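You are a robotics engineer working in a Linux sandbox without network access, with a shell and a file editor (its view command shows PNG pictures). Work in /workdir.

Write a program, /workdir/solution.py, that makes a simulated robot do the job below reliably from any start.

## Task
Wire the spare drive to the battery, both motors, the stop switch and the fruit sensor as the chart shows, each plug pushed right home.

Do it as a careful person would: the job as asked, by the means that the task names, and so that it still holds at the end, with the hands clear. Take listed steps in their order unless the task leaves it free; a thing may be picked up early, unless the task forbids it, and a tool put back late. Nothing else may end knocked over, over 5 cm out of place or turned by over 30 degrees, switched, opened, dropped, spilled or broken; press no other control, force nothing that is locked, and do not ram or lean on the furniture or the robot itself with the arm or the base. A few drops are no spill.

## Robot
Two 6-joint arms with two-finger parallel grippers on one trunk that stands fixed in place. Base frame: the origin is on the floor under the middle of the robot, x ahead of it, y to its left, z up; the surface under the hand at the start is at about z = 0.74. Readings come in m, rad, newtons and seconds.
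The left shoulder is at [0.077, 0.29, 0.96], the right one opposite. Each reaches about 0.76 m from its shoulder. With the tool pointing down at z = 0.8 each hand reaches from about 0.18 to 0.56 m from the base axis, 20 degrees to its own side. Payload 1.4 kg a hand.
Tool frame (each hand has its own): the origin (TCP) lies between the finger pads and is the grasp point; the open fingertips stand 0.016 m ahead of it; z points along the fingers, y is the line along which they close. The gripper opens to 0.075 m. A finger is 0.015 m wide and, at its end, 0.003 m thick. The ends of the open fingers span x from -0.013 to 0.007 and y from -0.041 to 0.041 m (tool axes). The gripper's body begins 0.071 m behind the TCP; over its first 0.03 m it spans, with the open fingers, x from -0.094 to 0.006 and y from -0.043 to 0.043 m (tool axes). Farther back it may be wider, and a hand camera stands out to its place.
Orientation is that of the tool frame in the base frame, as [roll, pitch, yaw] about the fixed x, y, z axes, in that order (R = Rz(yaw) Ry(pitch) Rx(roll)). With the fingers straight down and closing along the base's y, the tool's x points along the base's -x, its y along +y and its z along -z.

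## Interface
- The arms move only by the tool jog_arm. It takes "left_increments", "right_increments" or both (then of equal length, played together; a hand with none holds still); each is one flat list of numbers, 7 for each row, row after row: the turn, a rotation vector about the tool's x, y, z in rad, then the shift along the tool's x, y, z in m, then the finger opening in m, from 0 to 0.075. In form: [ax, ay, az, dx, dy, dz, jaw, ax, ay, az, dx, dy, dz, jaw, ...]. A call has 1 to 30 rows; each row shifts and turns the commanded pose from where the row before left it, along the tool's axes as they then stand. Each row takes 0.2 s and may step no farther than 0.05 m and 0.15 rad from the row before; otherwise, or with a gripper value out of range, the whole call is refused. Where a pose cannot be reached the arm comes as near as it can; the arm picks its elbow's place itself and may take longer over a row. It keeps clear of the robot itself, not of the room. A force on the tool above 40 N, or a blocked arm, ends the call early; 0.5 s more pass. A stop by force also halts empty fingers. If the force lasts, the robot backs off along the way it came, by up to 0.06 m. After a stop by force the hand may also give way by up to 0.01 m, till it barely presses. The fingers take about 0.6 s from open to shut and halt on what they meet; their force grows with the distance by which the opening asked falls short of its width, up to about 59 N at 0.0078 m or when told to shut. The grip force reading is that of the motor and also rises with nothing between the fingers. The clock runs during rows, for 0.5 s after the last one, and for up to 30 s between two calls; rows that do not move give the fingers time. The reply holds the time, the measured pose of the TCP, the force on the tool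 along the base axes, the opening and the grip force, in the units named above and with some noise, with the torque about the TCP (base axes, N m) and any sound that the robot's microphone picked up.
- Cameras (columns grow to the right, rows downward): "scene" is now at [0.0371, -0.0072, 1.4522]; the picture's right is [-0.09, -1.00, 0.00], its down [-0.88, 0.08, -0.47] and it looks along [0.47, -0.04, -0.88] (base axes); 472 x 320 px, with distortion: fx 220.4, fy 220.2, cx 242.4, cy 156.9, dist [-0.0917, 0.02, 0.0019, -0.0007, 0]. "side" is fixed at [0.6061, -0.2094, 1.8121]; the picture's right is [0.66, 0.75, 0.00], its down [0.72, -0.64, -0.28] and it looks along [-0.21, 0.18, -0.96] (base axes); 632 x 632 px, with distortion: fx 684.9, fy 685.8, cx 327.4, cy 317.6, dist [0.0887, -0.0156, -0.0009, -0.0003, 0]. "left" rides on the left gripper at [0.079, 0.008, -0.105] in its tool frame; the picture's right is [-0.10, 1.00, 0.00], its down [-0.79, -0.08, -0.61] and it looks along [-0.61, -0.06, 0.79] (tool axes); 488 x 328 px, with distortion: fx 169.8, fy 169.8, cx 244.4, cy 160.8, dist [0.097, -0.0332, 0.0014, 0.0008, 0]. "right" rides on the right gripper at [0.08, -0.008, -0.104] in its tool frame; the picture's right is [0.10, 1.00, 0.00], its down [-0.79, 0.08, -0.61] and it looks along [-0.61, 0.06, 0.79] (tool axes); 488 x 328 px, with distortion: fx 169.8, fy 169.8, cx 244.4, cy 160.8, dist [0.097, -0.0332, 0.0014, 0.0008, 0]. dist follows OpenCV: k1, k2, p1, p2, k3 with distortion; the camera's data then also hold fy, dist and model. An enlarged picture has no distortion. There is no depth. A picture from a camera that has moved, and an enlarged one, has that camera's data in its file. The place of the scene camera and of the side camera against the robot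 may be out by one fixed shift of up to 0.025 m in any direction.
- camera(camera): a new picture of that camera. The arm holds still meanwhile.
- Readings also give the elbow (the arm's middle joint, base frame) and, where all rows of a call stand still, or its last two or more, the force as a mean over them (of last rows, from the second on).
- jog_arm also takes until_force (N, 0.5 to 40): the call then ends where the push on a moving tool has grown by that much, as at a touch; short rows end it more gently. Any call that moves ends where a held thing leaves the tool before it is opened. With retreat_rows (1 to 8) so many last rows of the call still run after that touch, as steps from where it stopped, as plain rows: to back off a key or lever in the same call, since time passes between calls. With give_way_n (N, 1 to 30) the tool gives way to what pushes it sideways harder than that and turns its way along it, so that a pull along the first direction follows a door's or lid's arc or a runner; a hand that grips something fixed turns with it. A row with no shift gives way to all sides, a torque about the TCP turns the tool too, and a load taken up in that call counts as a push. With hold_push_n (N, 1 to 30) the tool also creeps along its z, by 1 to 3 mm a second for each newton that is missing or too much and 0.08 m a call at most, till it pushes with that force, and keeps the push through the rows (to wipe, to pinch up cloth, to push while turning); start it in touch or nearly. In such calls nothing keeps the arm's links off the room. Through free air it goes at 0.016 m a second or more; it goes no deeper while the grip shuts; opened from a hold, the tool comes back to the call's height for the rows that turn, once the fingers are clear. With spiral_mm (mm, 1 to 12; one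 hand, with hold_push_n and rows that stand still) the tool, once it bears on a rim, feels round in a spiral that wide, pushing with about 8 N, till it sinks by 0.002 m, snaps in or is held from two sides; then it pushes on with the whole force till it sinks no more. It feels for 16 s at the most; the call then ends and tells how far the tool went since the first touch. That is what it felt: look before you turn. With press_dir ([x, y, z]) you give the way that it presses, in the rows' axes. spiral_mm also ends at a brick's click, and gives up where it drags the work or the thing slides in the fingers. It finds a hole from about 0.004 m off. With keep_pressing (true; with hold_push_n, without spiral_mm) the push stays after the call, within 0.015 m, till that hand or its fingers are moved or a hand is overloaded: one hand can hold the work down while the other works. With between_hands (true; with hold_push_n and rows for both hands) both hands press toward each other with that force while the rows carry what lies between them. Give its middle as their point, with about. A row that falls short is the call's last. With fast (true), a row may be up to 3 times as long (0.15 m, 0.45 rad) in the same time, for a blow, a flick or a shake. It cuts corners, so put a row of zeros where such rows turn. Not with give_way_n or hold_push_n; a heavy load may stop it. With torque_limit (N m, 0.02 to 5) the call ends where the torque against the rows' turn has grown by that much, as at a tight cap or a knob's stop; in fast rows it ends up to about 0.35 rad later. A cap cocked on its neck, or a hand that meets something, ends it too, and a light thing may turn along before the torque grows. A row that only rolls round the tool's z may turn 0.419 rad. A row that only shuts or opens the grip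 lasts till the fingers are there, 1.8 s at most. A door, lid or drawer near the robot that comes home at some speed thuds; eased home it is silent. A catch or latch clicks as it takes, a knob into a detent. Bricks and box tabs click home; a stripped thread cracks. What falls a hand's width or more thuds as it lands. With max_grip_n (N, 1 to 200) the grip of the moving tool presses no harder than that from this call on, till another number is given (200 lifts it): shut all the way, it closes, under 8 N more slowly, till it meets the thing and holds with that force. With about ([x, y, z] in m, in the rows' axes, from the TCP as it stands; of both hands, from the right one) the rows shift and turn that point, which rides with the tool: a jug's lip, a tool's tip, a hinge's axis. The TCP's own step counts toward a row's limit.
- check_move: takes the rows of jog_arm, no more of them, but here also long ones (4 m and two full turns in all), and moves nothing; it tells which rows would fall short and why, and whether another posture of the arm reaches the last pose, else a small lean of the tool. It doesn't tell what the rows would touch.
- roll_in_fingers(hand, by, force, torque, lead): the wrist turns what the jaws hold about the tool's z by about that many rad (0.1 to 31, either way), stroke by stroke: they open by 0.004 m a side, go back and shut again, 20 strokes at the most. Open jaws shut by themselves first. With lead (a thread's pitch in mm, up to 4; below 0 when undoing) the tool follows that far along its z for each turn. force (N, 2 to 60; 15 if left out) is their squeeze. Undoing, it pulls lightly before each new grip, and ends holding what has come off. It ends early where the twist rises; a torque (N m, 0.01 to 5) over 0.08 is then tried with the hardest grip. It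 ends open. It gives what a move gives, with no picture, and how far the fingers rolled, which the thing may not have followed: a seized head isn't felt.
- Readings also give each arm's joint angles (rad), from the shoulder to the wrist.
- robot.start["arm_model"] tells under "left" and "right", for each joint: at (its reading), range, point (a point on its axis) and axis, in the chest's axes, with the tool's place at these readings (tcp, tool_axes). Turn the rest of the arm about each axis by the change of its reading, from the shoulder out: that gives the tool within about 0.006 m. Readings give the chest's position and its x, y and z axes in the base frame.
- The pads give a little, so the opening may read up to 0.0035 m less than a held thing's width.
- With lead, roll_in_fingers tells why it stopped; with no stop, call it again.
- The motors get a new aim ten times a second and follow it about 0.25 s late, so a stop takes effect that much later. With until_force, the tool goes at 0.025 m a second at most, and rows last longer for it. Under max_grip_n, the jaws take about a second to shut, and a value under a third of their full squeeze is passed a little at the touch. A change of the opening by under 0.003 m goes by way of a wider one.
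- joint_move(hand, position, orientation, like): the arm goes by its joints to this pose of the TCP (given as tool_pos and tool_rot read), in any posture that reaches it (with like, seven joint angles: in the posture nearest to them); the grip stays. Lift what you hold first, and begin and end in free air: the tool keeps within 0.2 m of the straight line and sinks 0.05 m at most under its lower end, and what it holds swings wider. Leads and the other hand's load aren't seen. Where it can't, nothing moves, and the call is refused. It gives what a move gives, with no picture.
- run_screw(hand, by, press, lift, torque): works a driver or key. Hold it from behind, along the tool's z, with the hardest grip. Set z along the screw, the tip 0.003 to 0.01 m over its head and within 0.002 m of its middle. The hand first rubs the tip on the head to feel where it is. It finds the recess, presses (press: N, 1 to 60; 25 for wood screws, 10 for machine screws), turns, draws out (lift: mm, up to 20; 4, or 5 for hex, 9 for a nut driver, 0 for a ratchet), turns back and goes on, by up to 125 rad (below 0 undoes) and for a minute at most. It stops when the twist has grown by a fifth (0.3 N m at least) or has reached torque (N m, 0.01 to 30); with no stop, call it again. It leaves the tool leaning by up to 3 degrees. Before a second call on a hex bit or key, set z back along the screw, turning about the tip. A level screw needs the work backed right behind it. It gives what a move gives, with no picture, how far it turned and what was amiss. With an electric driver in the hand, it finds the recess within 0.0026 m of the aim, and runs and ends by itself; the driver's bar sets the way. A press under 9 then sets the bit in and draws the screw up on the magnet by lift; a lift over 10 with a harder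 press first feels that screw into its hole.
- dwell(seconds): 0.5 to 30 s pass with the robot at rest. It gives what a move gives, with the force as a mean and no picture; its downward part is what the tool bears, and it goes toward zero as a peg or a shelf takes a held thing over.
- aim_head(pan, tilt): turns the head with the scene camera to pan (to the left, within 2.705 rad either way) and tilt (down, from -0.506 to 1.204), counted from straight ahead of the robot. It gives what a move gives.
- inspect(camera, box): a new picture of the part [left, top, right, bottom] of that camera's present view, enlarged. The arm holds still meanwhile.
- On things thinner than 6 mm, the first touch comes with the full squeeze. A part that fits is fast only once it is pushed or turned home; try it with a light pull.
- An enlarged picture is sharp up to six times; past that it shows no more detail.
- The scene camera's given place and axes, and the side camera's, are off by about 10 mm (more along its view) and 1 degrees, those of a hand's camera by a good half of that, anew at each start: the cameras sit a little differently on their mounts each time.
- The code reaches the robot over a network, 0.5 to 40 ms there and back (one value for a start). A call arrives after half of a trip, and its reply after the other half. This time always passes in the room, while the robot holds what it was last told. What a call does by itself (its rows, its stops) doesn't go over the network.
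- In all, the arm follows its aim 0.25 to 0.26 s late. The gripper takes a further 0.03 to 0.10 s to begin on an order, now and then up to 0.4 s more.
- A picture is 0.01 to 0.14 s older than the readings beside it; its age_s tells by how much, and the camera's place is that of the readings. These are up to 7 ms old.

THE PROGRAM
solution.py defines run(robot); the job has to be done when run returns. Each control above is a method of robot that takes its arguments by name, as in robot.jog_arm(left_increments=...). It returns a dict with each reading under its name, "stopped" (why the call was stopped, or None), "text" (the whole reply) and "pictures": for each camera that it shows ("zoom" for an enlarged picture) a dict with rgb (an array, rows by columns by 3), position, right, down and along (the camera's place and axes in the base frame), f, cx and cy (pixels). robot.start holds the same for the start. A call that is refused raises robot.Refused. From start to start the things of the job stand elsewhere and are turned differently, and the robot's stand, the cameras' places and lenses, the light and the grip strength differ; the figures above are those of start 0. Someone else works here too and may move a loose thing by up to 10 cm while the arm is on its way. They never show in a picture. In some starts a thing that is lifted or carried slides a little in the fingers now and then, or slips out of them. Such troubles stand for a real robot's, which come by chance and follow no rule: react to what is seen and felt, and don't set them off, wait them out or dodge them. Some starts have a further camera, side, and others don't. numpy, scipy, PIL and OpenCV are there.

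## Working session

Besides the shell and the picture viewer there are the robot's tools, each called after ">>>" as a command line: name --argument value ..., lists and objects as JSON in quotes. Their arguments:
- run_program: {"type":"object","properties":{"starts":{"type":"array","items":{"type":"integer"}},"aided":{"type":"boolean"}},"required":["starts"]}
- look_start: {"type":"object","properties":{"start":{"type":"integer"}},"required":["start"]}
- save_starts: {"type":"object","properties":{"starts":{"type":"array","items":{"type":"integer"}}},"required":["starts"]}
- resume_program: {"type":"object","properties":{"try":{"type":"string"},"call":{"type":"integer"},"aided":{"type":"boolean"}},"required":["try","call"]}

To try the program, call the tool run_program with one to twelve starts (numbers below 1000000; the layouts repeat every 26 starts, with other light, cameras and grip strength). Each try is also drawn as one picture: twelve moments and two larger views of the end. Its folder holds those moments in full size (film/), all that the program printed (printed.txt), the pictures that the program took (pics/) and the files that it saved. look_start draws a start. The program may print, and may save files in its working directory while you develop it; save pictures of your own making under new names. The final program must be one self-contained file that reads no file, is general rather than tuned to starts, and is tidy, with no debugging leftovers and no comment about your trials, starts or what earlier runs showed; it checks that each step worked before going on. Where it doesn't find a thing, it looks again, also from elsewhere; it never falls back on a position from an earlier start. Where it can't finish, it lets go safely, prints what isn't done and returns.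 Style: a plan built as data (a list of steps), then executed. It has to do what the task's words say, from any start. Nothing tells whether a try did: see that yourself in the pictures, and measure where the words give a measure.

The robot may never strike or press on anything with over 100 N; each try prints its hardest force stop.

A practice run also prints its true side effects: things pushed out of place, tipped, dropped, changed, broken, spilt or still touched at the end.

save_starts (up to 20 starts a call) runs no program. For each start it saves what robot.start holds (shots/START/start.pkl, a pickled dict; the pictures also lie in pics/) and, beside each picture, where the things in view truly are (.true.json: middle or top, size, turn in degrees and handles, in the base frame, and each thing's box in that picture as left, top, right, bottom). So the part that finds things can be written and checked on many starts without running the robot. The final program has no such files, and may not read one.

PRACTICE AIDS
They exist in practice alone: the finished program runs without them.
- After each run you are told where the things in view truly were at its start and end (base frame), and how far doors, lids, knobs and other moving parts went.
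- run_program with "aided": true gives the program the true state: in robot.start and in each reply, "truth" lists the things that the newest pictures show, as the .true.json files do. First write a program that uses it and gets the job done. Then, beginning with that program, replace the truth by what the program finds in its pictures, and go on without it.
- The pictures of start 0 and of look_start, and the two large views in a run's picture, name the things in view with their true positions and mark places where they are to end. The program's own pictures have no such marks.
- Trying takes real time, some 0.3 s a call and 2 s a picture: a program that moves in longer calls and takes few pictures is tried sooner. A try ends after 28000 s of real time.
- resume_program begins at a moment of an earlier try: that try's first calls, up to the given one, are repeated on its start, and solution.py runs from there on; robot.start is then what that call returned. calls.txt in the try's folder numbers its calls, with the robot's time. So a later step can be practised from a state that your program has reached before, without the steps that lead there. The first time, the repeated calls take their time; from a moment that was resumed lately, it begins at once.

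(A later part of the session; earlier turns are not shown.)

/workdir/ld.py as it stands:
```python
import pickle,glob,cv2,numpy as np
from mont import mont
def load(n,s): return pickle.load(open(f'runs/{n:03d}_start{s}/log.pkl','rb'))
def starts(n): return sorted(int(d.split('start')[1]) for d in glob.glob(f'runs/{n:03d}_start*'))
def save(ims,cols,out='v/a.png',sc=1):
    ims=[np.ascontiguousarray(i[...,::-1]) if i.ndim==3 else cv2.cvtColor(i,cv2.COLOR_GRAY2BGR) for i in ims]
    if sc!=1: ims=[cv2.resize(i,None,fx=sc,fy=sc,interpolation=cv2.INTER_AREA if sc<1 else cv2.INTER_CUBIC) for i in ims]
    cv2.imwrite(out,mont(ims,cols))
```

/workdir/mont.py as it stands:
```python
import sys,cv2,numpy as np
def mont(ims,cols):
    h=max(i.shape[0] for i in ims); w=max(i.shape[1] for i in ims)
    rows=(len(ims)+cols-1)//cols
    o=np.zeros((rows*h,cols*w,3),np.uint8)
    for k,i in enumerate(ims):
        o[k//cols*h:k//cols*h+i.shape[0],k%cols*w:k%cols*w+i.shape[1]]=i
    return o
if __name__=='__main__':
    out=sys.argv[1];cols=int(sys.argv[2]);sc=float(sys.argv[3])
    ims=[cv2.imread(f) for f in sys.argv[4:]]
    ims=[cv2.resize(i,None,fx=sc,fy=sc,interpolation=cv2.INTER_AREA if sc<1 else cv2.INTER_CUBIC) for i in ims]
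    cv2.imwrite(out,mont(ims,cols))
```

```bash
cd /workdir && cat src/h_*.py devrun.py; cat lg.sh t40.py t30.py
```

```text
# ---------------------------------------------------------------- handling plugs

CARRY_HEIGHT = 0.075
PIN_LENGTH = PIN_TIP - PLUG_HALF[0]
ENTERING_FORCES = (3, 5, 7, 8, 8)
SEATING_FORCES = (14, 18, 23)


def grip_width(roll):
    """The opening read with a plug that stands in the fingers rolled by so much."""
    return 0.0145 * (abs(np.cos(roll)) + abs(np.sin(roll))) + 0.0006


class Worker:
    """Carries out one move. `held` is the plug's pose in the tool's frame."""

    def __init__(self, move, free_sockets):
        self.move, self.hand, self.free_sockets = move, move.hand, free_sockets
        self.colour = move.plug.colour
        self.held = None

    def take(self):
        """Comes down on the plug, looking at it anew on the way, and grips it."""
        hand, plug, grasp = self.hand, self.move.plug.pose, self.move.grasp
        hand.jaw = grasp.opening
        hand.move(*hand.way_to(raised(grasp_pose(plug, grasp), HOVER)))
        doubt = np.array([0.2, 0.1, 0.12, 0.007, 0.007, 0.003])
        for height, within in ((0.03, 0.004), (0.016, 0.002), (0, 0.0015)):
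            plug = hand.sight_plug(self.colour, plug, doubt)
            if plug is None:
                raise Setback(f"the {self.colour} plug is not where it was seen")
            doubt = np.array([0.1, 0.05, 0.05, 0.003, 0.002, 0.002])
            hand.settle(raised(grasp_pose(plug, grasp), height), within)
        hand.grip(0)
        roll = (gap(hand.tool @ inv(squared(grasp)), plug)[0] + np.pi / 4) % (np.pi / 2) - np.pi / 4
        width = hand.read("grip_width")
        if not 0.013 < width < grip_width(abs(roll) + 0.05) + 0.0015:
            raise Setback(f"the fingers did not shut on the {self.colour} plug alone")
        self.held = inv(squared(grasp)) @ turn(x=roll if width > grip_width(0.1) else 0)

    def check_hold(self, doubt=spread(0.05, 0.003)):
        """Sees how the plug sits in the fingers now."""
        hand = self.hand
        for scale in (1, 3) if hand.read("grip_width") > 0.012 else ():
            plug = hand.sight_plug(self.colour, hand.tool @ self.held, scale * doubt)
            if plug is not None:
                self.held = inv(hand.tool) @ plug
                return
        raise Setback(f"the {self.colour} plug is not properly in the fingers")

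    def tool_for(self, plug):
        """The tool's pose, with its fingers side by side, that puts the plug in line with this."""
        axis = self.held[:3, 0]
        up = unit_length(np.cross(axis, [0, 1, 0]))
        return plug @ inv(pose(np.column_stack([axis, np.cross(up, axis), up]), self.held[:3, 3]))

    def carry(self, goal):
        """Draws the plug out from under what lies on it, lifts it and brings it to this pose."""
        hand, path = self.hand, []
        plug = level(hand.tool @ self.held)
        if (self.move.plug.covered > 0).any():
            path.append(shift(*-0.03 * plug[:3, 0]) @ raised(hand.tool, 0.003))
        path.append(raised(path[-1] if path else hand.tool, 0.02))
        x, y, _ = apply(path[-1] @ self.held, [-0.025, 0, 0])
        lifted = pose(plug[:3, :3], (np.clip(x, -0.14, CLEAR_OF_ROW), y, CARRY_HEIGHT))
        hand.move(*path, self.tool_for(lifted))
        if self.move.hoist:
            self.hoist(*self.move.hoist, self.tool_for(goal))
        else:
            hand.move(self.tool_for(goal))

    def hoist(self, draw, foot, landing, goal):
        """Lifts the whole lead, lands its lower plug and pays the cable out in an arc."""
        hand = self.hand
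        hand.move(shift(y=draw) @ hand.tool, self.aloft(foot), self.aloft(landing), rest=10)
        touchdown = shift(z=LEAD_LENGTH + 0.02 - HOIST_HEIGHT) @ self.aloft(landing)
        hand.move(touchdown, shift(z=0.07) @ touchdown @ nudge(gap(touchdown, goal) / 2), goal)

    def aloft(self, place):
        """The tool's pose at which the lead hangs free over this place."""
        tool = self.hand.aloft(place)
        return shift(*(tool[:3, 3] - apply(tool @ self.held, [-0.09, 0, 0]))[:2]) @ tool

    def set_down(self, spot):
        self.hand.move(self.tool_for(pose(spot[:3, :3], (*spot[:2, 3], CARRY_HEIGHT))))
        self.hand.settle(self.tool_for(shift(z=0.002) @ spot), 0.003)
        self.let_go()

    def let_go(self):
        hand = self.hand
        hand.relax()
        hand.grip(hand.jaw or max(PLAIN.opening, hand.read("grip_width") + 0.01))
        self.held = None
        hand.move(raised(hand.tool, 0.03))

    def give_up(self):
        """Lets go of the plug safely: in its socket, at its spot, or else on the table below."""
        hand = self.hand
        hand.relax()
        if self.held is not None and hand.read("grip_width") > 0.012 and not self.is_in():
            plug = level(hand.tool @ self.held)
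            x, y, _ = plug[:3, 3]
            below = pose(plug[:3, :3], (min(x, CLEAR_OF_ROW), y, PLUG_HALF[2]))
            for spot in (self.move.spot, below)[self.move.spot is None:]:
                with suppress(Setback):
                    hand.relax()
                    hand.move(shift(min(0, CLEAR_OF_ROW - x)) @ hand.tool)
                    return self.set_down(spot)
        self.let_go()

    def pin(self):
        """How deep the pin's tip is in the socket, and how far from its middle in y and z."""
        tip = apply(self.hand.tool @ self.held, [PIN_TIP, 0, 0]) - SOCKETS[self.move.socket].place
        return tip[0], tip[1:]

    def is_in(self):
        return self.move.socket is not None and self.pin()[0] > PIN_LENGTH / 2

    def at_depth(self, depth):
        return self.tool_for(seated(self.move.socket, PIN_LENGTH - depth))

    def face_socket(self, doubt, reaches):
        """Makes sure where the hand is before the socket."""
        views = self.hand.look_at_row()
        self.hand.drift = np.eye(4)
        self.hand.take_bearings(views, self.free_sockets, doubt, reaches)

    def sight_pin(self):
        self.hand.take_bearings([self.hand.look()], self.free_sockets, spread(0.008, 0.002))
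        return self.pin()

    def push(self, depth, force, **options):
        """Draws the pin to this depth and adds a force to it, given in the bench's axes."""
        hand = self.hand
        angles = hand.solve(self.at_depth(depth), hand.angles)[0]
        hand.press(angles, apply(self.held, [PIN_TIP, 0, 0]), force @ hand.tool[:3, :3], **options)

    def creep_up(self):
        """Brings the pin up to the socket in short steps, so that no joint has to turn back."""
        for depth in (-0.018, -0.012, -0.007):
            self.hand.move(self.at_depth(depth))
        self.check_hold()
        depth, aside = self.sight_pin()
        for _ in range(10):
            ahead = min(depth + 0.003, 0.002) if norm(aside) < 0.002 else min(depth, -0.001)
            self.hand.move(self.at_depth(ahead))
            depth, aside = self.pin()
            if depth > 0.0005 and norm(aside) < 0.0025:
                return

    def enter(self):
        """Presses the pin lightly into the socket's mouth; tells whether it has gone in."""
        depth, aside = self.sight_pin()
        for force in ENTERING_FORCES:
            if norm(aside) > 0.0045:
                break
            inward = -0.6 * aside / max(norm(aside), 0.0015)
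            self.push(max(depth, 0) + 0.003, force * np.r_[1, inward])
            depth, aside = self.sight_pin()
            if depth > 0.0028 and norm(aside) < 0.001 or depth > 0.004 and norm(aside) < 0.0025:
                return True
        return False

    def seat(self):
        """Pushes the plug home, harder each time until it snaps in or is seen to be there."""
        way = [float(part) for part in self.held[:3, 0]]
        for force in SEATING_FORCES:
            with suppress(Setback):
                self.push(PIN_LENGTH, np.array([11, 0, 0]), rest=8, hold_push_n=force,
                          press_dir=way, keep_pressing=True)
            if "snap" in self.hand.reply["text"]:
                return True
            self.hand.relax()
            self.check_hold()
            if self.sight_pin()[0] > PIN_LENGTH - 0.001:
                break
        return self.is_in()

    def insert(self):
        hand, socket = self.hand, self.move.socket
        self.carry(shift(CLEAR_OF_ROW, SOCKETS[socket].place[1], CARRY_HEIGHT))
        self.check_hold(np.array([0.12, 0.12, 0.05, 0.004, 0.002, 0.003]))
        home = self.at_depth(PIN_LENGTH)
        if clearance(home, 0.016, []) < 0.001 or not hand.reaches(home):
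            raise Setback(f"the {self.colour} plug sits askew in the fingers")
        for search in [(spread(0.02, 0.005), NEAR_SEARCH), (spread(0.03, 0.01), WIDE_SEARCH)] * 2:
            hand.move(self.at_depth(-0.025))
            self.face_socket(*search)
            self.creep_up()
            if self.enter() and self.seat():
                return self.let_go()
            hand.relax()
        raise Setback(f"the {self.colour} plug does not enter the {socket}")

    def press_home(self):
        self.check_hold()
        self.face_socket(spread(0.02, 0.005), NEAR_SEARCH)
        self.seat()
        self.let_go()

    def lay_down(self):
        self.carry(shift(z=CARRY_HEIGHT - PLUG_HALF[2]) @ self.move.spot)
        self.set_down(self.move.spot)


# ---------------------------------------------------------------- the job

MOVES_PER_LEAD = 10


class Job:
    """The steps of the plan.

    `tried` holds the sockets that a plug has been brought to, `home` those where one was last
    seen home. `survey` is None once a move has made it out of date.
    """

    def __init__(self, robot):
        self.robot = robot
        self.hands = [Hand(robot, "left"), Hand(robot, "right")]
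        self.overview, self.survey = None, None
        self.tried, self.home = set(), set()
        self.lifted, self.failed = [], []

    def find_bench(self):
        for hand in self.hands:
            hand.park()
        self.overview = Overview(self.robot)

    def calibrate(self):
        for hand in self.hands:
            hand.calibrate(self.overview.bench)
            hand.park()

    def fetch(self, colour):
        self.work_on(colour, Planner.fetching)

    def wire(self, colour):
        """Wires this lead, having made sure that those before it in the chart are still home."""
        for lead in LEAD_COLOURS[:LEAD_COLOURS.index(colour) + 1]:
            self.work_on(lead, Planner.wiring)

    def check(self):
        """Goes over all leads again and mends what is not home."""
        for lead in 2 * LEAD_COLOURS:
            self.work_on(lead, Planner.wiring)
        self.look()

    def look(self):
        self.survey = self.survey or self.overview.survey(self.tried)
        self.home = {socket for socket, short in self.survey.gaps.items() if short <= HOME_WITHIN}
        return self.survey

    def look_for(self, colour):
        """Surveys the table; if this lead lacks a plug to go on with, also by the hands."""
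        loose, gaps, _ = self.look()
        if not set(CHART[colour]) <= set(gaps) and all(plug.colour != colour for plug in loose):
            finds = [find for hand in self.hands for find in search_table(hand, gaps)]
            loose = loose + [plug for plug in likeliest(finds, gaps) if plug.colour == colour]
        return self.survey._replace(loose=loose)

    def work_on(self, colour, next_move):
        """Looks and moves by turns until the planner has nothing more to do for this lead."""
        for _ in range(MOVES_PER_LEAD):
            planner = Planner(self.hands, self.look_for(colour), self.lifted, self.failed)
            move = next_move(planner, colour)
            if move is None:
                return
            self.perform(move)

    def perform(self, move):
        """Carries out a move and parks the hand."""
        worker = Worker(move, set(SOCKETS) - set(self.survey.gaps))
        self.survey = None
        if move.action == "insert":
            self.tried.add(move.socket)
        try:
            worker.take()
            self.lifted.append(move.plug.colour)
            getattr(worker, move.action)()
        except Setback as setback:
            print(f"Setback with the {move.plug.colour} lead: {setback}.")
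            self.failed.append(move)
            with suppress(Setback):
                worker.give_up()
        move.hand.park()


PLAN = [
    (Job.find_bench,),
    (Job.calibrate,),
    (Job.wire, "red"),
    (Job.wire, "blue"),
    (Job.fetch, "white"),
    (Job.fetch, "green"),
    (Job.wire, "yellow"),
    (Job.wire, "white"),
    (Job.wire, "green"),
    (Job.check,),
]


def run(robot):
    job = Job(robot)
    try:
        for step, *arguments in PLAN:
            step(job, *arguments)
    except Setback as setback:
        print(f"Giving up: {setback}.")
    undone = [socket for socket in SOCKETS if socket not in job.home]
    print(f"Not done: no plug is home in the {', '.join(undone)}." if undone else
          "All ten plugs are home.")

# ======== dev logging
import pickle,time,traceback,builtins
np.set_printoptions(precision=4, suppress=True, linewidth=170)
LOG=[];TXT=[];T0=time.process_time();CUR={}
def say(*a): TXT.append(' '.join(str(x) for x in a))
def print(*a): say('PRINT',*a);CUR.setdefault('p',[]).append(' '.join(str(x) for x in a)[:70])
def six(P): g=gap(np.eye(4),P);return np.r_[np.degrees(g[:3]),g[3:]*1e3].round(1)
def pk(v): return dict(jpg=cv2.imencode('.jpg',v.rgb.astype(np.uint8)[...,::-1],[1,97,cv2.IMWRITE_JPEG_SAMPLING_FACTOR,cv2.IMWRITE_JPEG_SAMPLING_FACTOR_444])[1],f=v.f,centre=v.centre,blind=cv2.imencode('.png',v.blind)[1])
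def wrap(owner,name,after=None,before=None):
    f=owner[name] if isinstance(owner,dict) else getattr(owner,name)
    def g(*a,**k):
        if before: before(*a,**k)
        r=f(*a,**k)
        if after: after(r,*a,**k)
        return r
    if isinstance(owner,dict): owner[name]=g
    else: setattr(owner,name,g)
GL=globals()
def _sp(r,*a): CUR['score']=max(CUR.get('score',-1),r[1])
def _fp(r,*a):
    if r[1]>CUR.get('share',0): CUR['share']=r[1];CUR['fit']=r[0]
wrap(GL,'search_plug',_sp);wrap(GL,'fit_plug',_fp)
def _find(r,view,colours,colour,guess,doubt):
    LOG.append(dict(k='plug',n=len(TXT),colour=colour,guess=guess,doubt=doubt,found=r,fit=CUR.get('fit'),score=CUR['score'],share=CUR.get('share'),tint=colours.tint,**pk(view)))
    if r is None or CUR['score']<.45 or CUR['share']<.7: say('    weak find',len(LOG)-1,colour,'%.2f %.2f'%(CUR['score'],CUR.get('share',0)),r is not None)
wrap(GL,'find_plug',_find,lambda *a:CUR.update(score=-1,share=0))
def _loc(r,views,camera,prior,doubt,names,reaches):
    CUR['ns']=len(r[1])
    if CUR.get('rows'): LOG.append(dict(k='row',n=len(TXT),views=[pk(v) for v in views],guess=prior,doubt=doubt,names=set(names),found=r[0],sockets=r[1]))
wrap(GL,'locate_camera',_loc)
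def _cal(r,h,b):
    say('cal',h.side,len(h.fixes),np.degrees(h.errors[:9]).round(1),(h.errors[9:12]*1e3).round(1),h.errors[12:]);CUR['rows']=h.side=='right'
wrap(Hand,'calibrate',_cal)
def _take(h,reply):
    CUR['t']=reply.get('time_s',0)
    for l in reply.get('text','').split('\n'):
        if any(w in l for w in('sound','heard','click','thud','stopped','out of reach')): say('   TEXT',l)
wrap(Arm,'take_in',before=_take)
def _sur(r,ov,filled):
    say('survey t=%.0f cpu=%.0f'%(CUR['t'],time.process_time()-T0),[round(float(v)*1e3,1) for v in r.gaps.values()],set(filled)-set(r.gaps) or '',len(r.loose),'MISSING' if len(r.loose)+len(r.gaps)<10 else '')
    LOG.append(dict(k='survey',n=len(TXT),loose=[tuple(p) for p in r.loose],gaps=r.gaps,place=ov.place,tint=ov.colours.tint,views=CUR.pop('tiles'),leads={k:cv2.imencode('.png',(v*255).astype(np.uint8))[1] for k,v in r.leads.items()}))
wrap(Overview,'survey',_sur)
wrap(GL,'spot_plugs',before=lambda view,camera,maps,strip:CUR.setdefault('tiles',[]).append(pk(view)))
def _perf(job,m):
    LOG.append(dict(k='hands',bench=job.hands[0].rough_bench,errors=[h.errors for h in job.hands]))
    say('MOVE call',CUR.get('calls'),m.action,m.hand.side,m.plug.colour,six(m.plug.pose).round().astype(int),'cov',(m.plug.covered*1e3).round().astype(int),'grasp %.1f'%m.grasp.cost,'->',m.socket,None if m.spot is None else six(m.spot)[2:5].round().astype(int),m.hoist and (np.r_[m.hoist.draw,m.hoist.foot[1],m.hoist.landing[:2]]*1e3).round().astype(int));CUR['moves']=CUR.get('moves','')+(m.plug.colour[0].upper() if m.action=='insert' else m.plug.colour[0])
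wrap(Job,'perform',before=_perf)
wrap(Hand,'sight_plug',lambda r,h,c,g,d:CUR.get('taking') and r is not None and say('   plug',six(r),'tool z %.1f'%(h.tool[2,3]*1e3)))
wrap(Worker,'take',lambda r,w,*a:(CUR.update(taking=0),say('   gripped',w.hand.read('grip_width'),six(w.hand.tool)[3:])),lambda *a:CUR.update(taking=1))
def _pin(w): d,a=w.pin();return (np.r_[d,a]*1e3).round(1)
wrap(Worker,'sight_pin',lambda r,w:say('   pin',CUR['pre'],'->',_pin(w),'F',w.hand.read('ft_force'),CUR['ns']),lambda w:CUR.update(pre=_pin(w)))
wrap(Worker,'face_socket',lambda r,w,*a:say('   pin face',CUR['pre'],'->',_pin(w),CUR['ns']),lambda w,*a:CUR.update(pre=_pin(w)))
wrap(Worker,'check_hold',lambda r,w,*a:say('   pin held',six(w.held@PLAIN.tool)))
wrap(Worker,'creep_up',lambda r,w:say('   pin creep',CUR.pop('steps')),lambda w:CUR.update(steps=[],w=w))
wrap(Hand,'move',lambda r,h,*a,**k:'steps' in CUR and CUR['steps'].append(_pin(CUR['w']).tolist()))
wrap(Worker,'push',before=lambda w,d,f,**k:say('   push',f.round(1),k.get('hold_push_n','')))
wrap(Worker,'enter',lambda r,w:r or say('   NO ENTRY'))
wrap(Worker,'let_go',before=lambda w:CUR.update(taking=0))
wrap(Worker,'give_up',before=lambda w:CUR.pop('steps',0))
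wrap(Arm,'relax',lambda r,h:norm(h.read('ft_force'))>4 and say('   relaxed',h.read('ft_force')))
wrap(GL,'search_table',lambda r,h,g:(say('search',h.side,[(p.colour,round(float(s),2),six(p.pose)[2:].round().astype(int).tolist()) for s,p in r]),LOG.append(dict(k='search',n=len(TXT),views=CUR.pop('tiles',[])))))
wrap(Hand,'gets_to',lambda r,h,g:(not r) and h.reaches(g) and CUR.update(body=CUR.get('body',0)+1))
wrap(Job,'perform',before=lambda j,m:CUR.get('body') and say('   body refusals',CUR.pop('body')))
PLAYS=[]
def _play(h,commands,rest,**k): PLAYS.append([len(TXT),CUR.get('calls'),h.side,h.motors.copy(),h.lead.copy(),np.array(commands),k])
def _played(h,reply): PLAYS and PLAYS[-1].append((reply[h.side+'_joint angles'],reply[h.side+'_ft_force'],reply[h.side+'_moment'],reply[h.side+'_grip_width'],reply.get('text','')[:200] if 'short' in reply.get('text','') else ''))
wrap(Arm,'play',before=_play);wrap(Arm,'take_in',before=_played)
wrap(Hand,'grip',lambda r,h,o:o==0 and say('   width',h.read('grip_width')))
def _aloft(r,h,*a,**k):
    if k.get('rest')==10:
        say('   aloft F',h.read('ft_force'))
        if SNAP: LOG.append(dict(k='snap',n=len(TXT),jpg=cv2.imencode('.jpg',h.robot.camera(camera='scene')['pictures']['scene']['rgb'][...,::-1])[1]))
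SNAP=1
wrap(Hand,'move',_aloft)
def _limit(job,m):
    if CUR.get('calls',0)>1200: raise Setback('dev limit')
wrap(Job,'perform',before=_limit)
_run=run
class Counted:
    def __init__(s,r): s.r=r
    def __getattr__(s,n):
        f=getattr(s.r,n)
        if not callable(f) or n=='Refused': return f
        def g(**k): CUR['calls']=CUR.get('calls',0)+1;return f(**k)
        return g
def run(robot):
    try: _run(Counted(robot))
    except Exception: say(traceback.format_exc());builtins.print(traceback.format_exc()[-600:])
    LOG.append(dict(k='plays',plays=PLAYS));LOG.append(dict(k='start',start={k:v for k,v in robot.start.items() if k!='pictures'}))
    pickle.dump(LOG,open('log.pkl','wb'));open('log.txt','w').write('\n'.join('%d %s'%x for x in enumerate(TXT)))
    builtins.print('moves',CUR.get('moves'),'cpu %.0f'%(time.process_time()-T0),'calls',CUR.get('calls'),[p.replace('Setback with the ','')[:55] for p in CUR.get('p',[])][-7:])
#!/bin/bash
grep -v "  pin\|  push\|relaxed\|weak find\|   plug \|gripped\|   width\|heard: snap" runs/$(printf %03d $1)_start$2/log.txt | sed 's/Trying again: //;s/(the readings are.*//;s/  */ /g' | cut -c1-150 | sed -n "${3:-1,100}p"
from t19 import *
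import re
n=0
for run in (31,):
  for s in starts(run):
    L=load(run,s);h=[e for e in L if e['k']=='hands'][0];hs=mkhands(run,s,h)
    T=open('runs/%03d_start%d/log.txt'%(run,s)).read().split('\n');lifted=[]
    for e in [e for e in L if e['k']=='survey']:
        mv=[t for t in T[e['n']:e['n']+2] if 'MOVE' in t]
        if not mv: continue
        w=mv[0].split();action,side,colour=w[4:7];sv=mksurvey(e)
        P=Planner(hs,sv,list(lifted),[]);n+=1;lifted.append(colour)
        line=[colour]
        m=P.wiring(*line) if action=='insert' or colour=='blue' else P.fetching(*line)
        cost=float(re.search(r'grasp ([\d.]+)',mv[0])[1]);sp=re.findall(r'\[([^]]*)\]',mv[0].split('->')[1])
        old=np.array(sp[0].split(),float) if sp and 'None None' not in mv[0] else None
        moved=m and action=='lay_down' and m.spot is not None and old is not None and len(old)==3 and norm(six(m.spot)[3:5]-old[1:])>25
        if not m or (m.action,m.hand.side,m.plug.colour)!=(action,side,colour) or abs(m.grasp.cost-cost)>.11 or moved:
            print(run,s,e['n'],action,side,colour,cost,old,'=>',m and [str(x) for x in sm(m)[:7]])
print(n)
import sys
from dev import *
run,s=int(sys.argv[1]),sys.argv[2]
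L=pickle.load(open('runs/%03d_start%s/log.pkl'%(run,s),'rb'))
P=[e for e in L if e['k']=='plays'][0]['plays']
st=[e for e in L if e['k']=='start'][0]['start']
ch={x:Chain(st,x) for x in('left','right')}
for n in map(int,sys.argv[3:]):
  print('--',n)
  for p in P:
    if n-int(1)<=p[0]<=n:
        _,call,side,mot,lead,cmds,k=p[:7];c=ch[side]
        if len(p)<8: continue
        end=np.array(p[-1][0])[JOINTS]
        last=cmds[-1] if len(cmds) else mot+lead
        print(p[0],call,side,len(cmds),'from',mot.round(2),'lead',lead.round(3),'\n    cmd',last.round(2),'err',(last-end).round(3),'F',p[-1][1],'w',p[-1][3],'tool',c.tool(end)[:3,3].round(3),p[-1][4],k)
```

```bash
cd /workdir && ./lg.sh 33 2096 1,60; python t30.py 33 2096 69 2>&1 | tail -30
```

```text
0 cal left 7 [-0.6 -0.8 0.7 1.3 -0.5 0.7 0.2 0. 0.2] [ 0.6 -1. -3.1] [ 0.0023 -0.0144 -0.0042 -0.0043]
1 cal right 9 [-0.1 -1.1 0.7 -1.6 -0.5 0.1 -0.2 0.3 -0.4] [-0. 3.6 -2.6] [ 0.0011 -0.0046 -0.006 -0.0036]
2 survey t=90 cpu=12 [] 10 
3 MOVE call 97 insert left red [ -2 -4 -96 -151 -85 8] cov [] grasp 0.8 -> POWER port [ -90 -120 100] [ 0 382 -120 520]
9 aloft F [-1.8 -0.3 -2.1]
18 NO ENTRY
29 survey t=160 cpu=16 [-0.1] 9 
30 MOVE call 158 insert left red [ -8 2 75 -129 484 8] cov [] grasp 0.0 -> battery [ 75 -130 320] None
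46 survey t=206 cpu=18 [-0.0, -0.7] 8 
47 MOVE call 204 lay_down right blue [-10 -12 90 -56 78 8] cov [] grasp 0.0 -> None [ 0 -80 -80] [ 0 -386 -80 -520]
53 aloft F [-3.1 3. -3.7]
54 survey t=257 cpu=22 [0.1, -0.6] 8 
55 MOVE call 238 lay_down right blue [ 8 -8 -72 -76 -468 8] cov [14] grasp 0.0 -> None [ -15 -90 -120] [ 0 -48 -100 -520]
61 aloft F [-1.3 2.1 -3.2]
62 survey t=301 cpu=26 [0.1, -0.7] 8 
63 MOVE call 268 insert left blue [-12 -6 21 -83 -96 8] cov [] grasp 1.2 -> X port [ -90 -140 60] [ 0 -468 -130 500]
69 PRINT Setback with the blue lead: the left arm is held back.
72 survey t=342 cpu=29 [0.2, -0.7] {'X port'} 8 
73 MOVE call 300 lay_down right blue [ 7 -8 -73 -134 -254 8] cov [14] grasp 1.5 -> None [ 0 -80 -80] [ 0 -254 -80 -520]
79 aloft F [-2.6 1.9 -3.9]
82 survey t=387 cpu=32 [0.1, -0.7] {'X port'} 8 
83 MOVE call 331 lay_down right blue [ -8 -6 34 -75 -54 8] cov [] grasp 1.5 -> None [ 0 -80 -80] [ 0 -478 -80 -520]
89 aloft F [-2.5 3. -4.5]
92 survey t=434 cpu=36 [0.0, -0.6] {'X port'} 8 
93 MOVE call 367 insert left blue [-11 -9 52 -72 -35 8] cov [] grasp 1.9 -> X port [ -90 -140 60] [ 0 -464 -130 500]
99 PRINT Setback with the blue lead: the left arm is held back.
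102 survey t=485 cpu=38 [0.1, -0.6] {'X port'} 8 
103 MOVE call 409 lay_down right blue [ 2 -2 -33 -134 -243 8] cov [] grasp 1.5 -> None [ 0 -80 -80] [ 0 -244 -80 -520]
109 aloft F [-2. 2.8 -4. ]
112 survey t=530 cpu=42 [0.0, -0.6] {'X port'} 8 
113 MOVE call 444 insert left blue [-12 -4 14 -79 -77 8] cov [] grasp 0.8 -> X port [ -90 -140 60] [ 0 -418 -130 500]
119 aloft F [-1.4 -1.6 -2.4]
128 NO ENTRY
138 survey t=610 cpu=45 [0.0, -0.9, -0.5] 7 
139 MOVE call 512 insert left blue [ 10 -2 30 -130 406 8] cov [] grasp 0.0 -> X motor [ 60 -120 220] None
155 survey t=649 cpu=48 [0.0, 0.0, -0.7, -0.4] 6 
156 MOVE call 554 lay_down left green [ -11 -12 93 -104 447 8] cov [] grasp 0.0 -> None [-60 -80 -80] [ 22 470 -150 494]
162 aloft F [ 1.1 -0.3 1.2]
163 survey t=698 cpu=50 [-0.1, -0.0, -0.7, -0.4] 6 
164 MOVE call 590 lay_down right green [ 8 -6 -65 -71 -85 8] cov [] grasp 0.0 -> None [ -90 -100 -480] [ 0 364 -90 50]
170 aloft F [2.6 2.8 3.8]
172 survey t=748 cpu=52 [0.2, 0.1, 0.4, -0.4] 6 
173 MOVE call 629 insert right yellow [ -5 -8 -94 -221 -436 8] cov [] grasp 0.0 -> Y port [ 45 -90 60] [ -84 -520 -150 -440]
179 aloft F [ 0.2 -1.3 0.9]
190 survey t=802 cpu=55 [0.1, 0.1, 0.3, 0.3, -0.4] 5 
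191 MOVE call 671 insert right yellow [ -5 -3 -77 -135 -383 8] cov [] grasp 0.8 -> Y motor [ -90 -80 -280] None
208 survey t=846 cpu=57 [0.1, 0.0, 0.3, -0.5, 0.4, -0.3] 4 
209 MOVE call 718 insert right white [ -2 -3 -95 -144 -263 8] cov [] grasp 0.0 -> STOP port [ 90 -130 -100] [ -78 -340 -150 -500]
215 aloft F [-1.5 1.5 -3.7]
226 survey t=907 cpu=61 [0.2, 0.0, 0.1, 0.3, -0.4, 0.4, -0.4] 3 
227 MOVE call 767 insert right white [ -2 -2 -81 -154 -426 8] cov [] grasp 0.0 -> stop switch [ -90 -130 -320] None
243 survey t=950 cpu=64 [0.2, 0.0, 0.1, 0.4, -0.3, 0.4, -0.4, -0.7] 2 
244 MOVE call 811 insert right green [ 10 -12 -96 -101 -461 8] cov [] grasp 0.0 -> SENSOR port [ 60 -90 -120] [ 0 -438 -130 -520]
250 aloft F [ 0.4 1.5 -2. ]
261 survey t=1007 cpu=67 [0.2, -0.1, 0.2, 0.1, -0.7, 0.0, 0.1, -0.4, -0.6] 1 
262 MOVE call 857 insert right green [ 2 -7 -101 -253 -438 8] cov [] grasp 0.0 -> fruit sensor [ -90 -110 -380] None
278 survey t=1050 cpu=70 [0.2, 0.0, 0.3, 0.1, -0.5, 0.2, 0.2, -0.4, -0.7, -0.5] 0 
279 PRINT All ten plugs are home.
-- 69
69 278 left 4 from [0.99 1.2  0.89 0.63 2.21 1.3 ] lead [ 0.006  0.019 -0.011  0.012  0.014  0.006] 
    cmd [1.05 1.5  0.06 1.44 2.27 1.36] err [ 0.     0.145 -0.289  0.156  0.017  0.009] F [-1.0, 3.2, 1.1] w 0.0152 tool [ 0.397 -0.144  0.813]  {}
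```

```bash
cd /workdir && cat dev.py t19.py; ./lg.sh 33 2089 1,50
```

```text
import glob,pickle,time
exec(''.join(open(f).read() for f in sorted(glob.glob('/workdir/src/[a-h]_*.py'))))
from ld import *
np.set_printoptions(precision=4, suppress=True, linewidth=170)
def mkview(p):
    p=dict(p)
    if 'dist' in p:
        K=np.array([[p['f'],0,p['cx']],[0,p['fy'],p['cy']],[0,0,1]]);K2=K.copy();K2[1,1]=K[0,0]
        v0=cv2.undistort(np.full(p['rgb'].shape[:2],255,np.uint8),K,np.array(p['dist']),None,K2)
        p['rgb']=cv2.undistort(p['rgb'],K,np.array(p['dist']),None,K2)
        v=View(p);v.blind[cv2.erode(v0,np.ones((9,9)))<255]=1;return v
    return View(p)
def toolpose(st,side): return pose(Rotation.from_euler('xyz',st[side+'_tool_rot']).as_matrix(),st[side+'_tool_pos'])
def maskfingers(v,jaw,mount):
    parts=[[(x,s*(jaw/2+y),z) for x,y,z in [(.007,0,.016),(-.005,0,.016),(.007,.003,.016),(.008,.008,-.01),(.008,0,-.07),(-.07,0,-.06),(.008,.032,-.065),(-.07,.032,-.065)]] for s in(1,-1)]
    parts.append([(x,y,z) for x in(-.09,.008) for y in(-.07,.07) for z in(-.06,-.12)])
    for p in parts: v.mask_out(apply(inv(mount),p),0.02)
def drawrow(v,T):
    im=v.rgb.astype(np.uint8).copy();im[v.blind>0]//=2
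    for p in v.pixels(apply(inv(T),sight_outlines(v,T,.002).points)): cv2.circle(im,tuple(int(round(a)) for a in p),0,(255,0,255),-1)
    for s in SOCKETS.values():
        p=v.pixels(apply(inv(T),s.place));cv2.circle(im,tuple(int(round(a)) for a in p),1,(0,255,0),-1)
    return im
def rdeg(A,B): return np.degrees(Rotation.from_matrix(A[:3,:3]@B[:3,:3].T).as_rotvec()).round(1)
def ev(e):
    v=View.__new__(View);v.rgb=cv2.imdecode(e['jpg'],1)[...,::-1].astype(np.float32);v.f=e['f'];v.centre=e['centre'];v.blind=cv2.imdecode(e['blind'],0);return v
def drawplug(v,P,im=None,col=(255,0,255),k=2):
    if im is None: im=cv2.resize(v.rgb.astype(np.uint8),None,fx=k,fy=k,interpolation=cv2.INTER_CUBIC)
    for part in plug_outlines(inv(P)[:3,3]):
        for p in v.pixels(apply(P,part[0])): cv2.circle(im,tuple(int(round((a+.5)*k-.5)) for a in p),1,col,-1)
    return im
def crop(im,v,P,k=2,r=150):
    c=(v.pixels(P[:3,3])*k).astype(int);im=np.pad(im,((r,r),(r,r),(0,0)));c=np.clip(c,0,np.array(im.shape[1::-1])-2*r)
    return im[c[1]:c[1]+2*r,c[0]:c[0]+2*r]
def six(P): g=gap(np.eye(4),P);return np.r_[np.degrees(g[:3]),g[3:]*1e3].round(1)
def topview(e,k=1.3,label=True):
    X=np.arange(0.06,-0.28,-0.001/k);Y=np.arange(0.6,-0.6,-0.001/k);im=np.zeros((len(X),len(Y),3),np.uint8)
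    vs=[ev(v) for v in e['views']]
    for v,cols in zip(vs[::-1],np.array_split(np.arange(len(Y)),len(vs))):
        P=np.stack(np.broadcast_arrays(X[:,None],Y[cols][None],0.008),-1);im[:,cols]=sample(v.rgb,v.pixels(apply(inv(e['place']),P)))
    px=lambda p:(int((0.6-p[1])*1000*k),int((0.06-p[0])*1000*k))
    for c,P,cov in e['loose']:
        q=apply(P,[(.015,.011,0),(.028,0,0),(.015,-.011,0),(-.015,-.011,0),(-.015,.011,0)]);cv2.polylines(im,[np.array([px(p) for p in q])],True,(255,0,255),1)
    if label: cv2.putText(im,str(e["n"]),(5,20),0,.7,(255,255,255),2)
    return im
def mkcolours(tint):
    class V:
        rgb=np.ones((4,4,3),np.float32)*np.array(tint*TABLE_RGB,np.float32)
        def pixels(s,p): return p[...,:2]*0+1
        def shows(s,p): return np.ones(p.shape[:-1],bool)
    return Colours(V(),np.eye(4))
def resurvey(e,C):
    found=[]
    for v,strip in zip(e['views'],STRIPS):
        v=ev(v);found+=spot_plugs(v,e['place'],C.maps(v.rgb),strip)
    return found
def getleads(e): return {k:(cv2.imdecode(v,0)/255).astype(np.float32) for k,v in e['leads'].items()}
def mksurvey(e): return Survey([Plug(*p) for p in e['loose']],e['gaps'],getleads(e))
from dev import *
import sys
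D=pickle.load(open('t24.pkl','rb'))
def mkhands(run,s,h):
    st=[e for e in load(run,s) if e['k']=='start'][0]['start'];st['pictures']=pickle.load(open('shots/%d/start.pkl'%(s%26),'rb'))['pictures']
    class RB:
        start=st
        def check_move(**k): return dict(text="")
    hs=[Hand(RB,'left'),Hand(RB,'right')]
    for x,er in zip(hs,h['errors']): x.rough_bench=h['bench'];x.errors=er;x.offsets,x.mount,x.bench=x.model(er)
    return hs
def sm(m): return m and (m.action,m.hand.side,m.plug.colour,six(m.plug.pose)[2:5].round().tolist(),round(m.grasp.cost,1),m.socket,None if m.spot is None else six(m.spot)[2:5].round().tolist(),m.hoist and (np.r_[m.hoist.draw,m.hoist.foot[1],m.hoist.landing[:2]]*1e3).round().tolist())
def dry(m):
    h=m.hand;w=Worker(m,set());w.held=inv(squared(m.grasp));T=grasp_pose(m.plug.pose,m.grasp)
    h.motors=h.solve(T,h.chain.rest)[0];h.lead=np.zeros(6);out=[]
    goals=[];mv=Hand.move
    def move(*g,rest=2):
        q=h.angles;wp=wr=wj=0
        for a,b in zip((h.tool,*g),g):
            for st in stages(a,b,.09,.03):
                q2=h.solve(st,q,turn_weight=.06)[0];wj=max(wj,abs(q2-q).max());q=q2;h.motors=q;e=gap(st,h.tool);wp=max(wp,norm(e[3:]));wr=max(wr,norm(e[:3]))
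        out.append('%.0fmm %.0fdeg step %.2f'%(wp*1e3,np.degrees(wr),wj))
    h.move=move
    w.carry(shift(CLEAR_OF_ROW,SOCKETS[m.socket].place[1],CARRY_HEIGHT) if m.socket else shift(z=CARRY_HEIGHT)@m.spot);del h.move
    return out
if __name__=='__main__':
  for s,(lo,leads,h) in D.items():
    hs=mkhands(21,s,h);P=Planner(hs,Survey([Plug(*p) for p in lo],{},leads),[],[]);print(s,h['bench'][:2,3])
    for line in CHART[:2]+CHART[4:]:
        t=time.time();m=P.wiring(*line) if line[0]!='green' else P.fetching(*line);print('  ',line[0],*(sm(m) or [None]),'%.1fs'%(time.time()-t),m and dry(m))
0 cal left 7 [ 0.3 -0.9 0.9 6.5 0.2 5.3 -0.1 0.4 -0.1] [ 0.3 3.5 -6.8] [ 0.0059 -0.042 -0.0033 0.0015]
1 cal right 8 [-0.1 -0.6 0.5 -2. 0. 4.8 -0.4 0.3 -0.4] [3.8 2.3 5.5] [-0.0022 -0.0072 0.0042 -0.005 ]
2 survey t=93 cpu=13 [] 10 
3 MOVE call 97 insert left red [ 1 -6 88 -198 401 8] cov [] grasp 0.0 -> POWER port [ -90 -140 140] [ 0 -66 -120 520]
9 aloft F [-1.5 -2.2 -3.3]
21 survey t=150 cpu=16 [-0.1] 9 
22 MOVE call 139 insert left red [ 0 -7 77 -131 487 7] cov [] grasp 0.0 -> battery [ 90 -130 360] None
39 survey t=191 cpu=19 [-0.1, -0.6] 8 
40 MOVE call 183 insert left blue [ 4 -13 -96 -63 -302 8] cov [] grasp 1.2 -> X port [ -90 -160 40] [ 0 -90 -120 480]
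46 aloft F [-2. -1.4 -4. ]
57 survey t=261 cpu=23 [-0.1, 0.6, -0.4] 7 
58 MOVE call 236 insert left blue [ -7 -10 74 -125 429 8] cov [14] grasp 0.0 -> X motor [ 75 -140 220] None
74 survey t=303 cpu=25 [0.0, -0.5, 0.6, -0.4] 6 
75 MOVE call 279 lay_down right green [ 7 -10 -97 -139 -150 8] cov [-26 -24 -22 -20 -18] grasp 3.7 -> None [ -90 -140 -520] [ 0 -150 -80 10]
81 aloft F [-2.5 -2.6 -4.2]
82 survey t=356 cpu=28 [0.0, -0.6, 0.6, -0.4] 6 
83 MOVE call 320 insert right yellow [ 6 0 95 -223 62 8] cov [] grasp 0.0 -> Y port [ 90 -110 0] [ 0 -284 -80 -460]
89 aloft F [-1.5 1.2 -3.7]
100 TEXT right hand out of reach, approached as far as the arm can: row 25 (row 25: joint 4 at its end (1 is at the shoulder); short by 0.027 m and 0.
101 survey t=424 cpu=31 [0.0, -0.7, 0.6, 0.2, -0.4] 5 
102 MOVE call 372 lay_down right yellow [ -10 -5 -79 -81 -397 8] cov [] grasp 4.9 -> None [ -60 -110 -200] None
108 survey t=452 cpu=33 [0.0, -0.6, 0.6, 0.3, -0.4] 5 
109 MOVE call 397 insert right yellow [ -9 -8 -34 -116 -202 8] cov [] grasp 0.0 -> Y motor [ -60 -100 -240] None
127 survey t=495 cpu=36 [0.0, -0.6, 0.6, 0.4, 0.5, -0.4] 4 
128 MOVE call 442 insert right white [ -6 -2 47 -146 -370 8] cov [] grasp 1.5 -> STOP port [ 90 -90 -140] [ 0 -384 -100 -460]
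134 TEXT heard: thud, thud
135 aloft F [-0.9 0.6 -3.5]
148 TEXT right hand out of reach, approached as far as the arm can: row 23 (row 23: joint 4 at its end (1 is at the shoulder); short by 0.009 m and 0.
149 survey t=550 cpu=39 [0.0, 0.3, -0.7, 0.6, 0.4, 0.6, -0.4] 1 MISSING
150 MOVE call 487 insert right white [ -2 -4 -76 -117 -356 8] cov [] grasp 0.0 -> stop switch [ -75 -110 -300] None
166 survey t=592 cpu=41 [0.0, 0.4, -0.7, 0.6, 0.4, 0.6, -0.4, -0.2] 0 MISSING
167 search left [('yellow', 0.54, [-164, -28, -5, 8]), ('yellow', 0.51, [-174, -28, -5, 8])]
168 search right [('yellow', 0.39, [-169, -26, -201, 6]), ('yellow', 0.57, [-171, -26, 0, 8]), ('yellow', 0.58, [-170, -25, -1, 8])]
169 search left [('yellow', 0.46, [-169, -26, -4, 7])]
170 search right [('yellow', 0.52, [172, -27, -201, 8]), ('yellow', 0.5, [-169, -27, 0, 8]), ('yellow', 0.44, [-149, -20, 5, 8])]
171 search left [('yellow', 0.49, [-171, -30, -5, 8]), ('yellow', 0.49, [174, -28, -5, 8])]
172 search right [('yellow', 0.56, [-164, -26, 0, 8]), ('yellow', 0.44, [-147, -19, 4, 8])]
173 PRINT Not done: no plug is home in the SENSOR port, fruit sensor.
```

```bash
cd /workdir && cat ld.py | head -30; ls runs | sed 's/_start.*//' | uniq -c | tr '\n' ' '; for r in 22 23 24 25 26 27 28 29 30 31 33; do echo -n "$r:"; ls runs/0${r}_*/log.pkl 2>/dev/null | wc -l; done; nproc
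```

```text
import pickle,glob,cv2,numpy as np
from mont import mont
def load(n,s): return pickle.load(open(f'runs/{n:03d}_start{s}/log.pkl','rb'))
def starts(n): return sorted(int(d.split('start')[1]) for d in glob.glob(f'runs/{n:03d}_start*'))
def save(ims,cols,out='v/a.png',sc=1):
    ims=[np.ascontiguousarray(i[...,::-1]) if i.ndim==3 else cv2.cvtColor(i,cv2.COLOR_GRAY2BGR) for i in ims]
    if sc!=1: ims=[cv2.resize(i,None,fx=sc,fy=sc,interpolation=cv2.INTER_AREA if sc<1 else cv2.INTER_CUBIC) for i in ims]
    cv2.imwrite(out,mont(ims,cols))
      1 003       1 004       3 005       6 006       1 007       1 008       4 009       1 010       1 011       1 012       1 013       1 014       1 015       1 016       1 017       1 018       3 019       1 020       8 021       8 022       1 023       1 024       8 025      10 026       9 027       2 030      10 031      12 032       4 033 22:8
23:0
24:0
25:8
26:10
27:9
28:0
29:0
30:2
31:10
33:4
2
```

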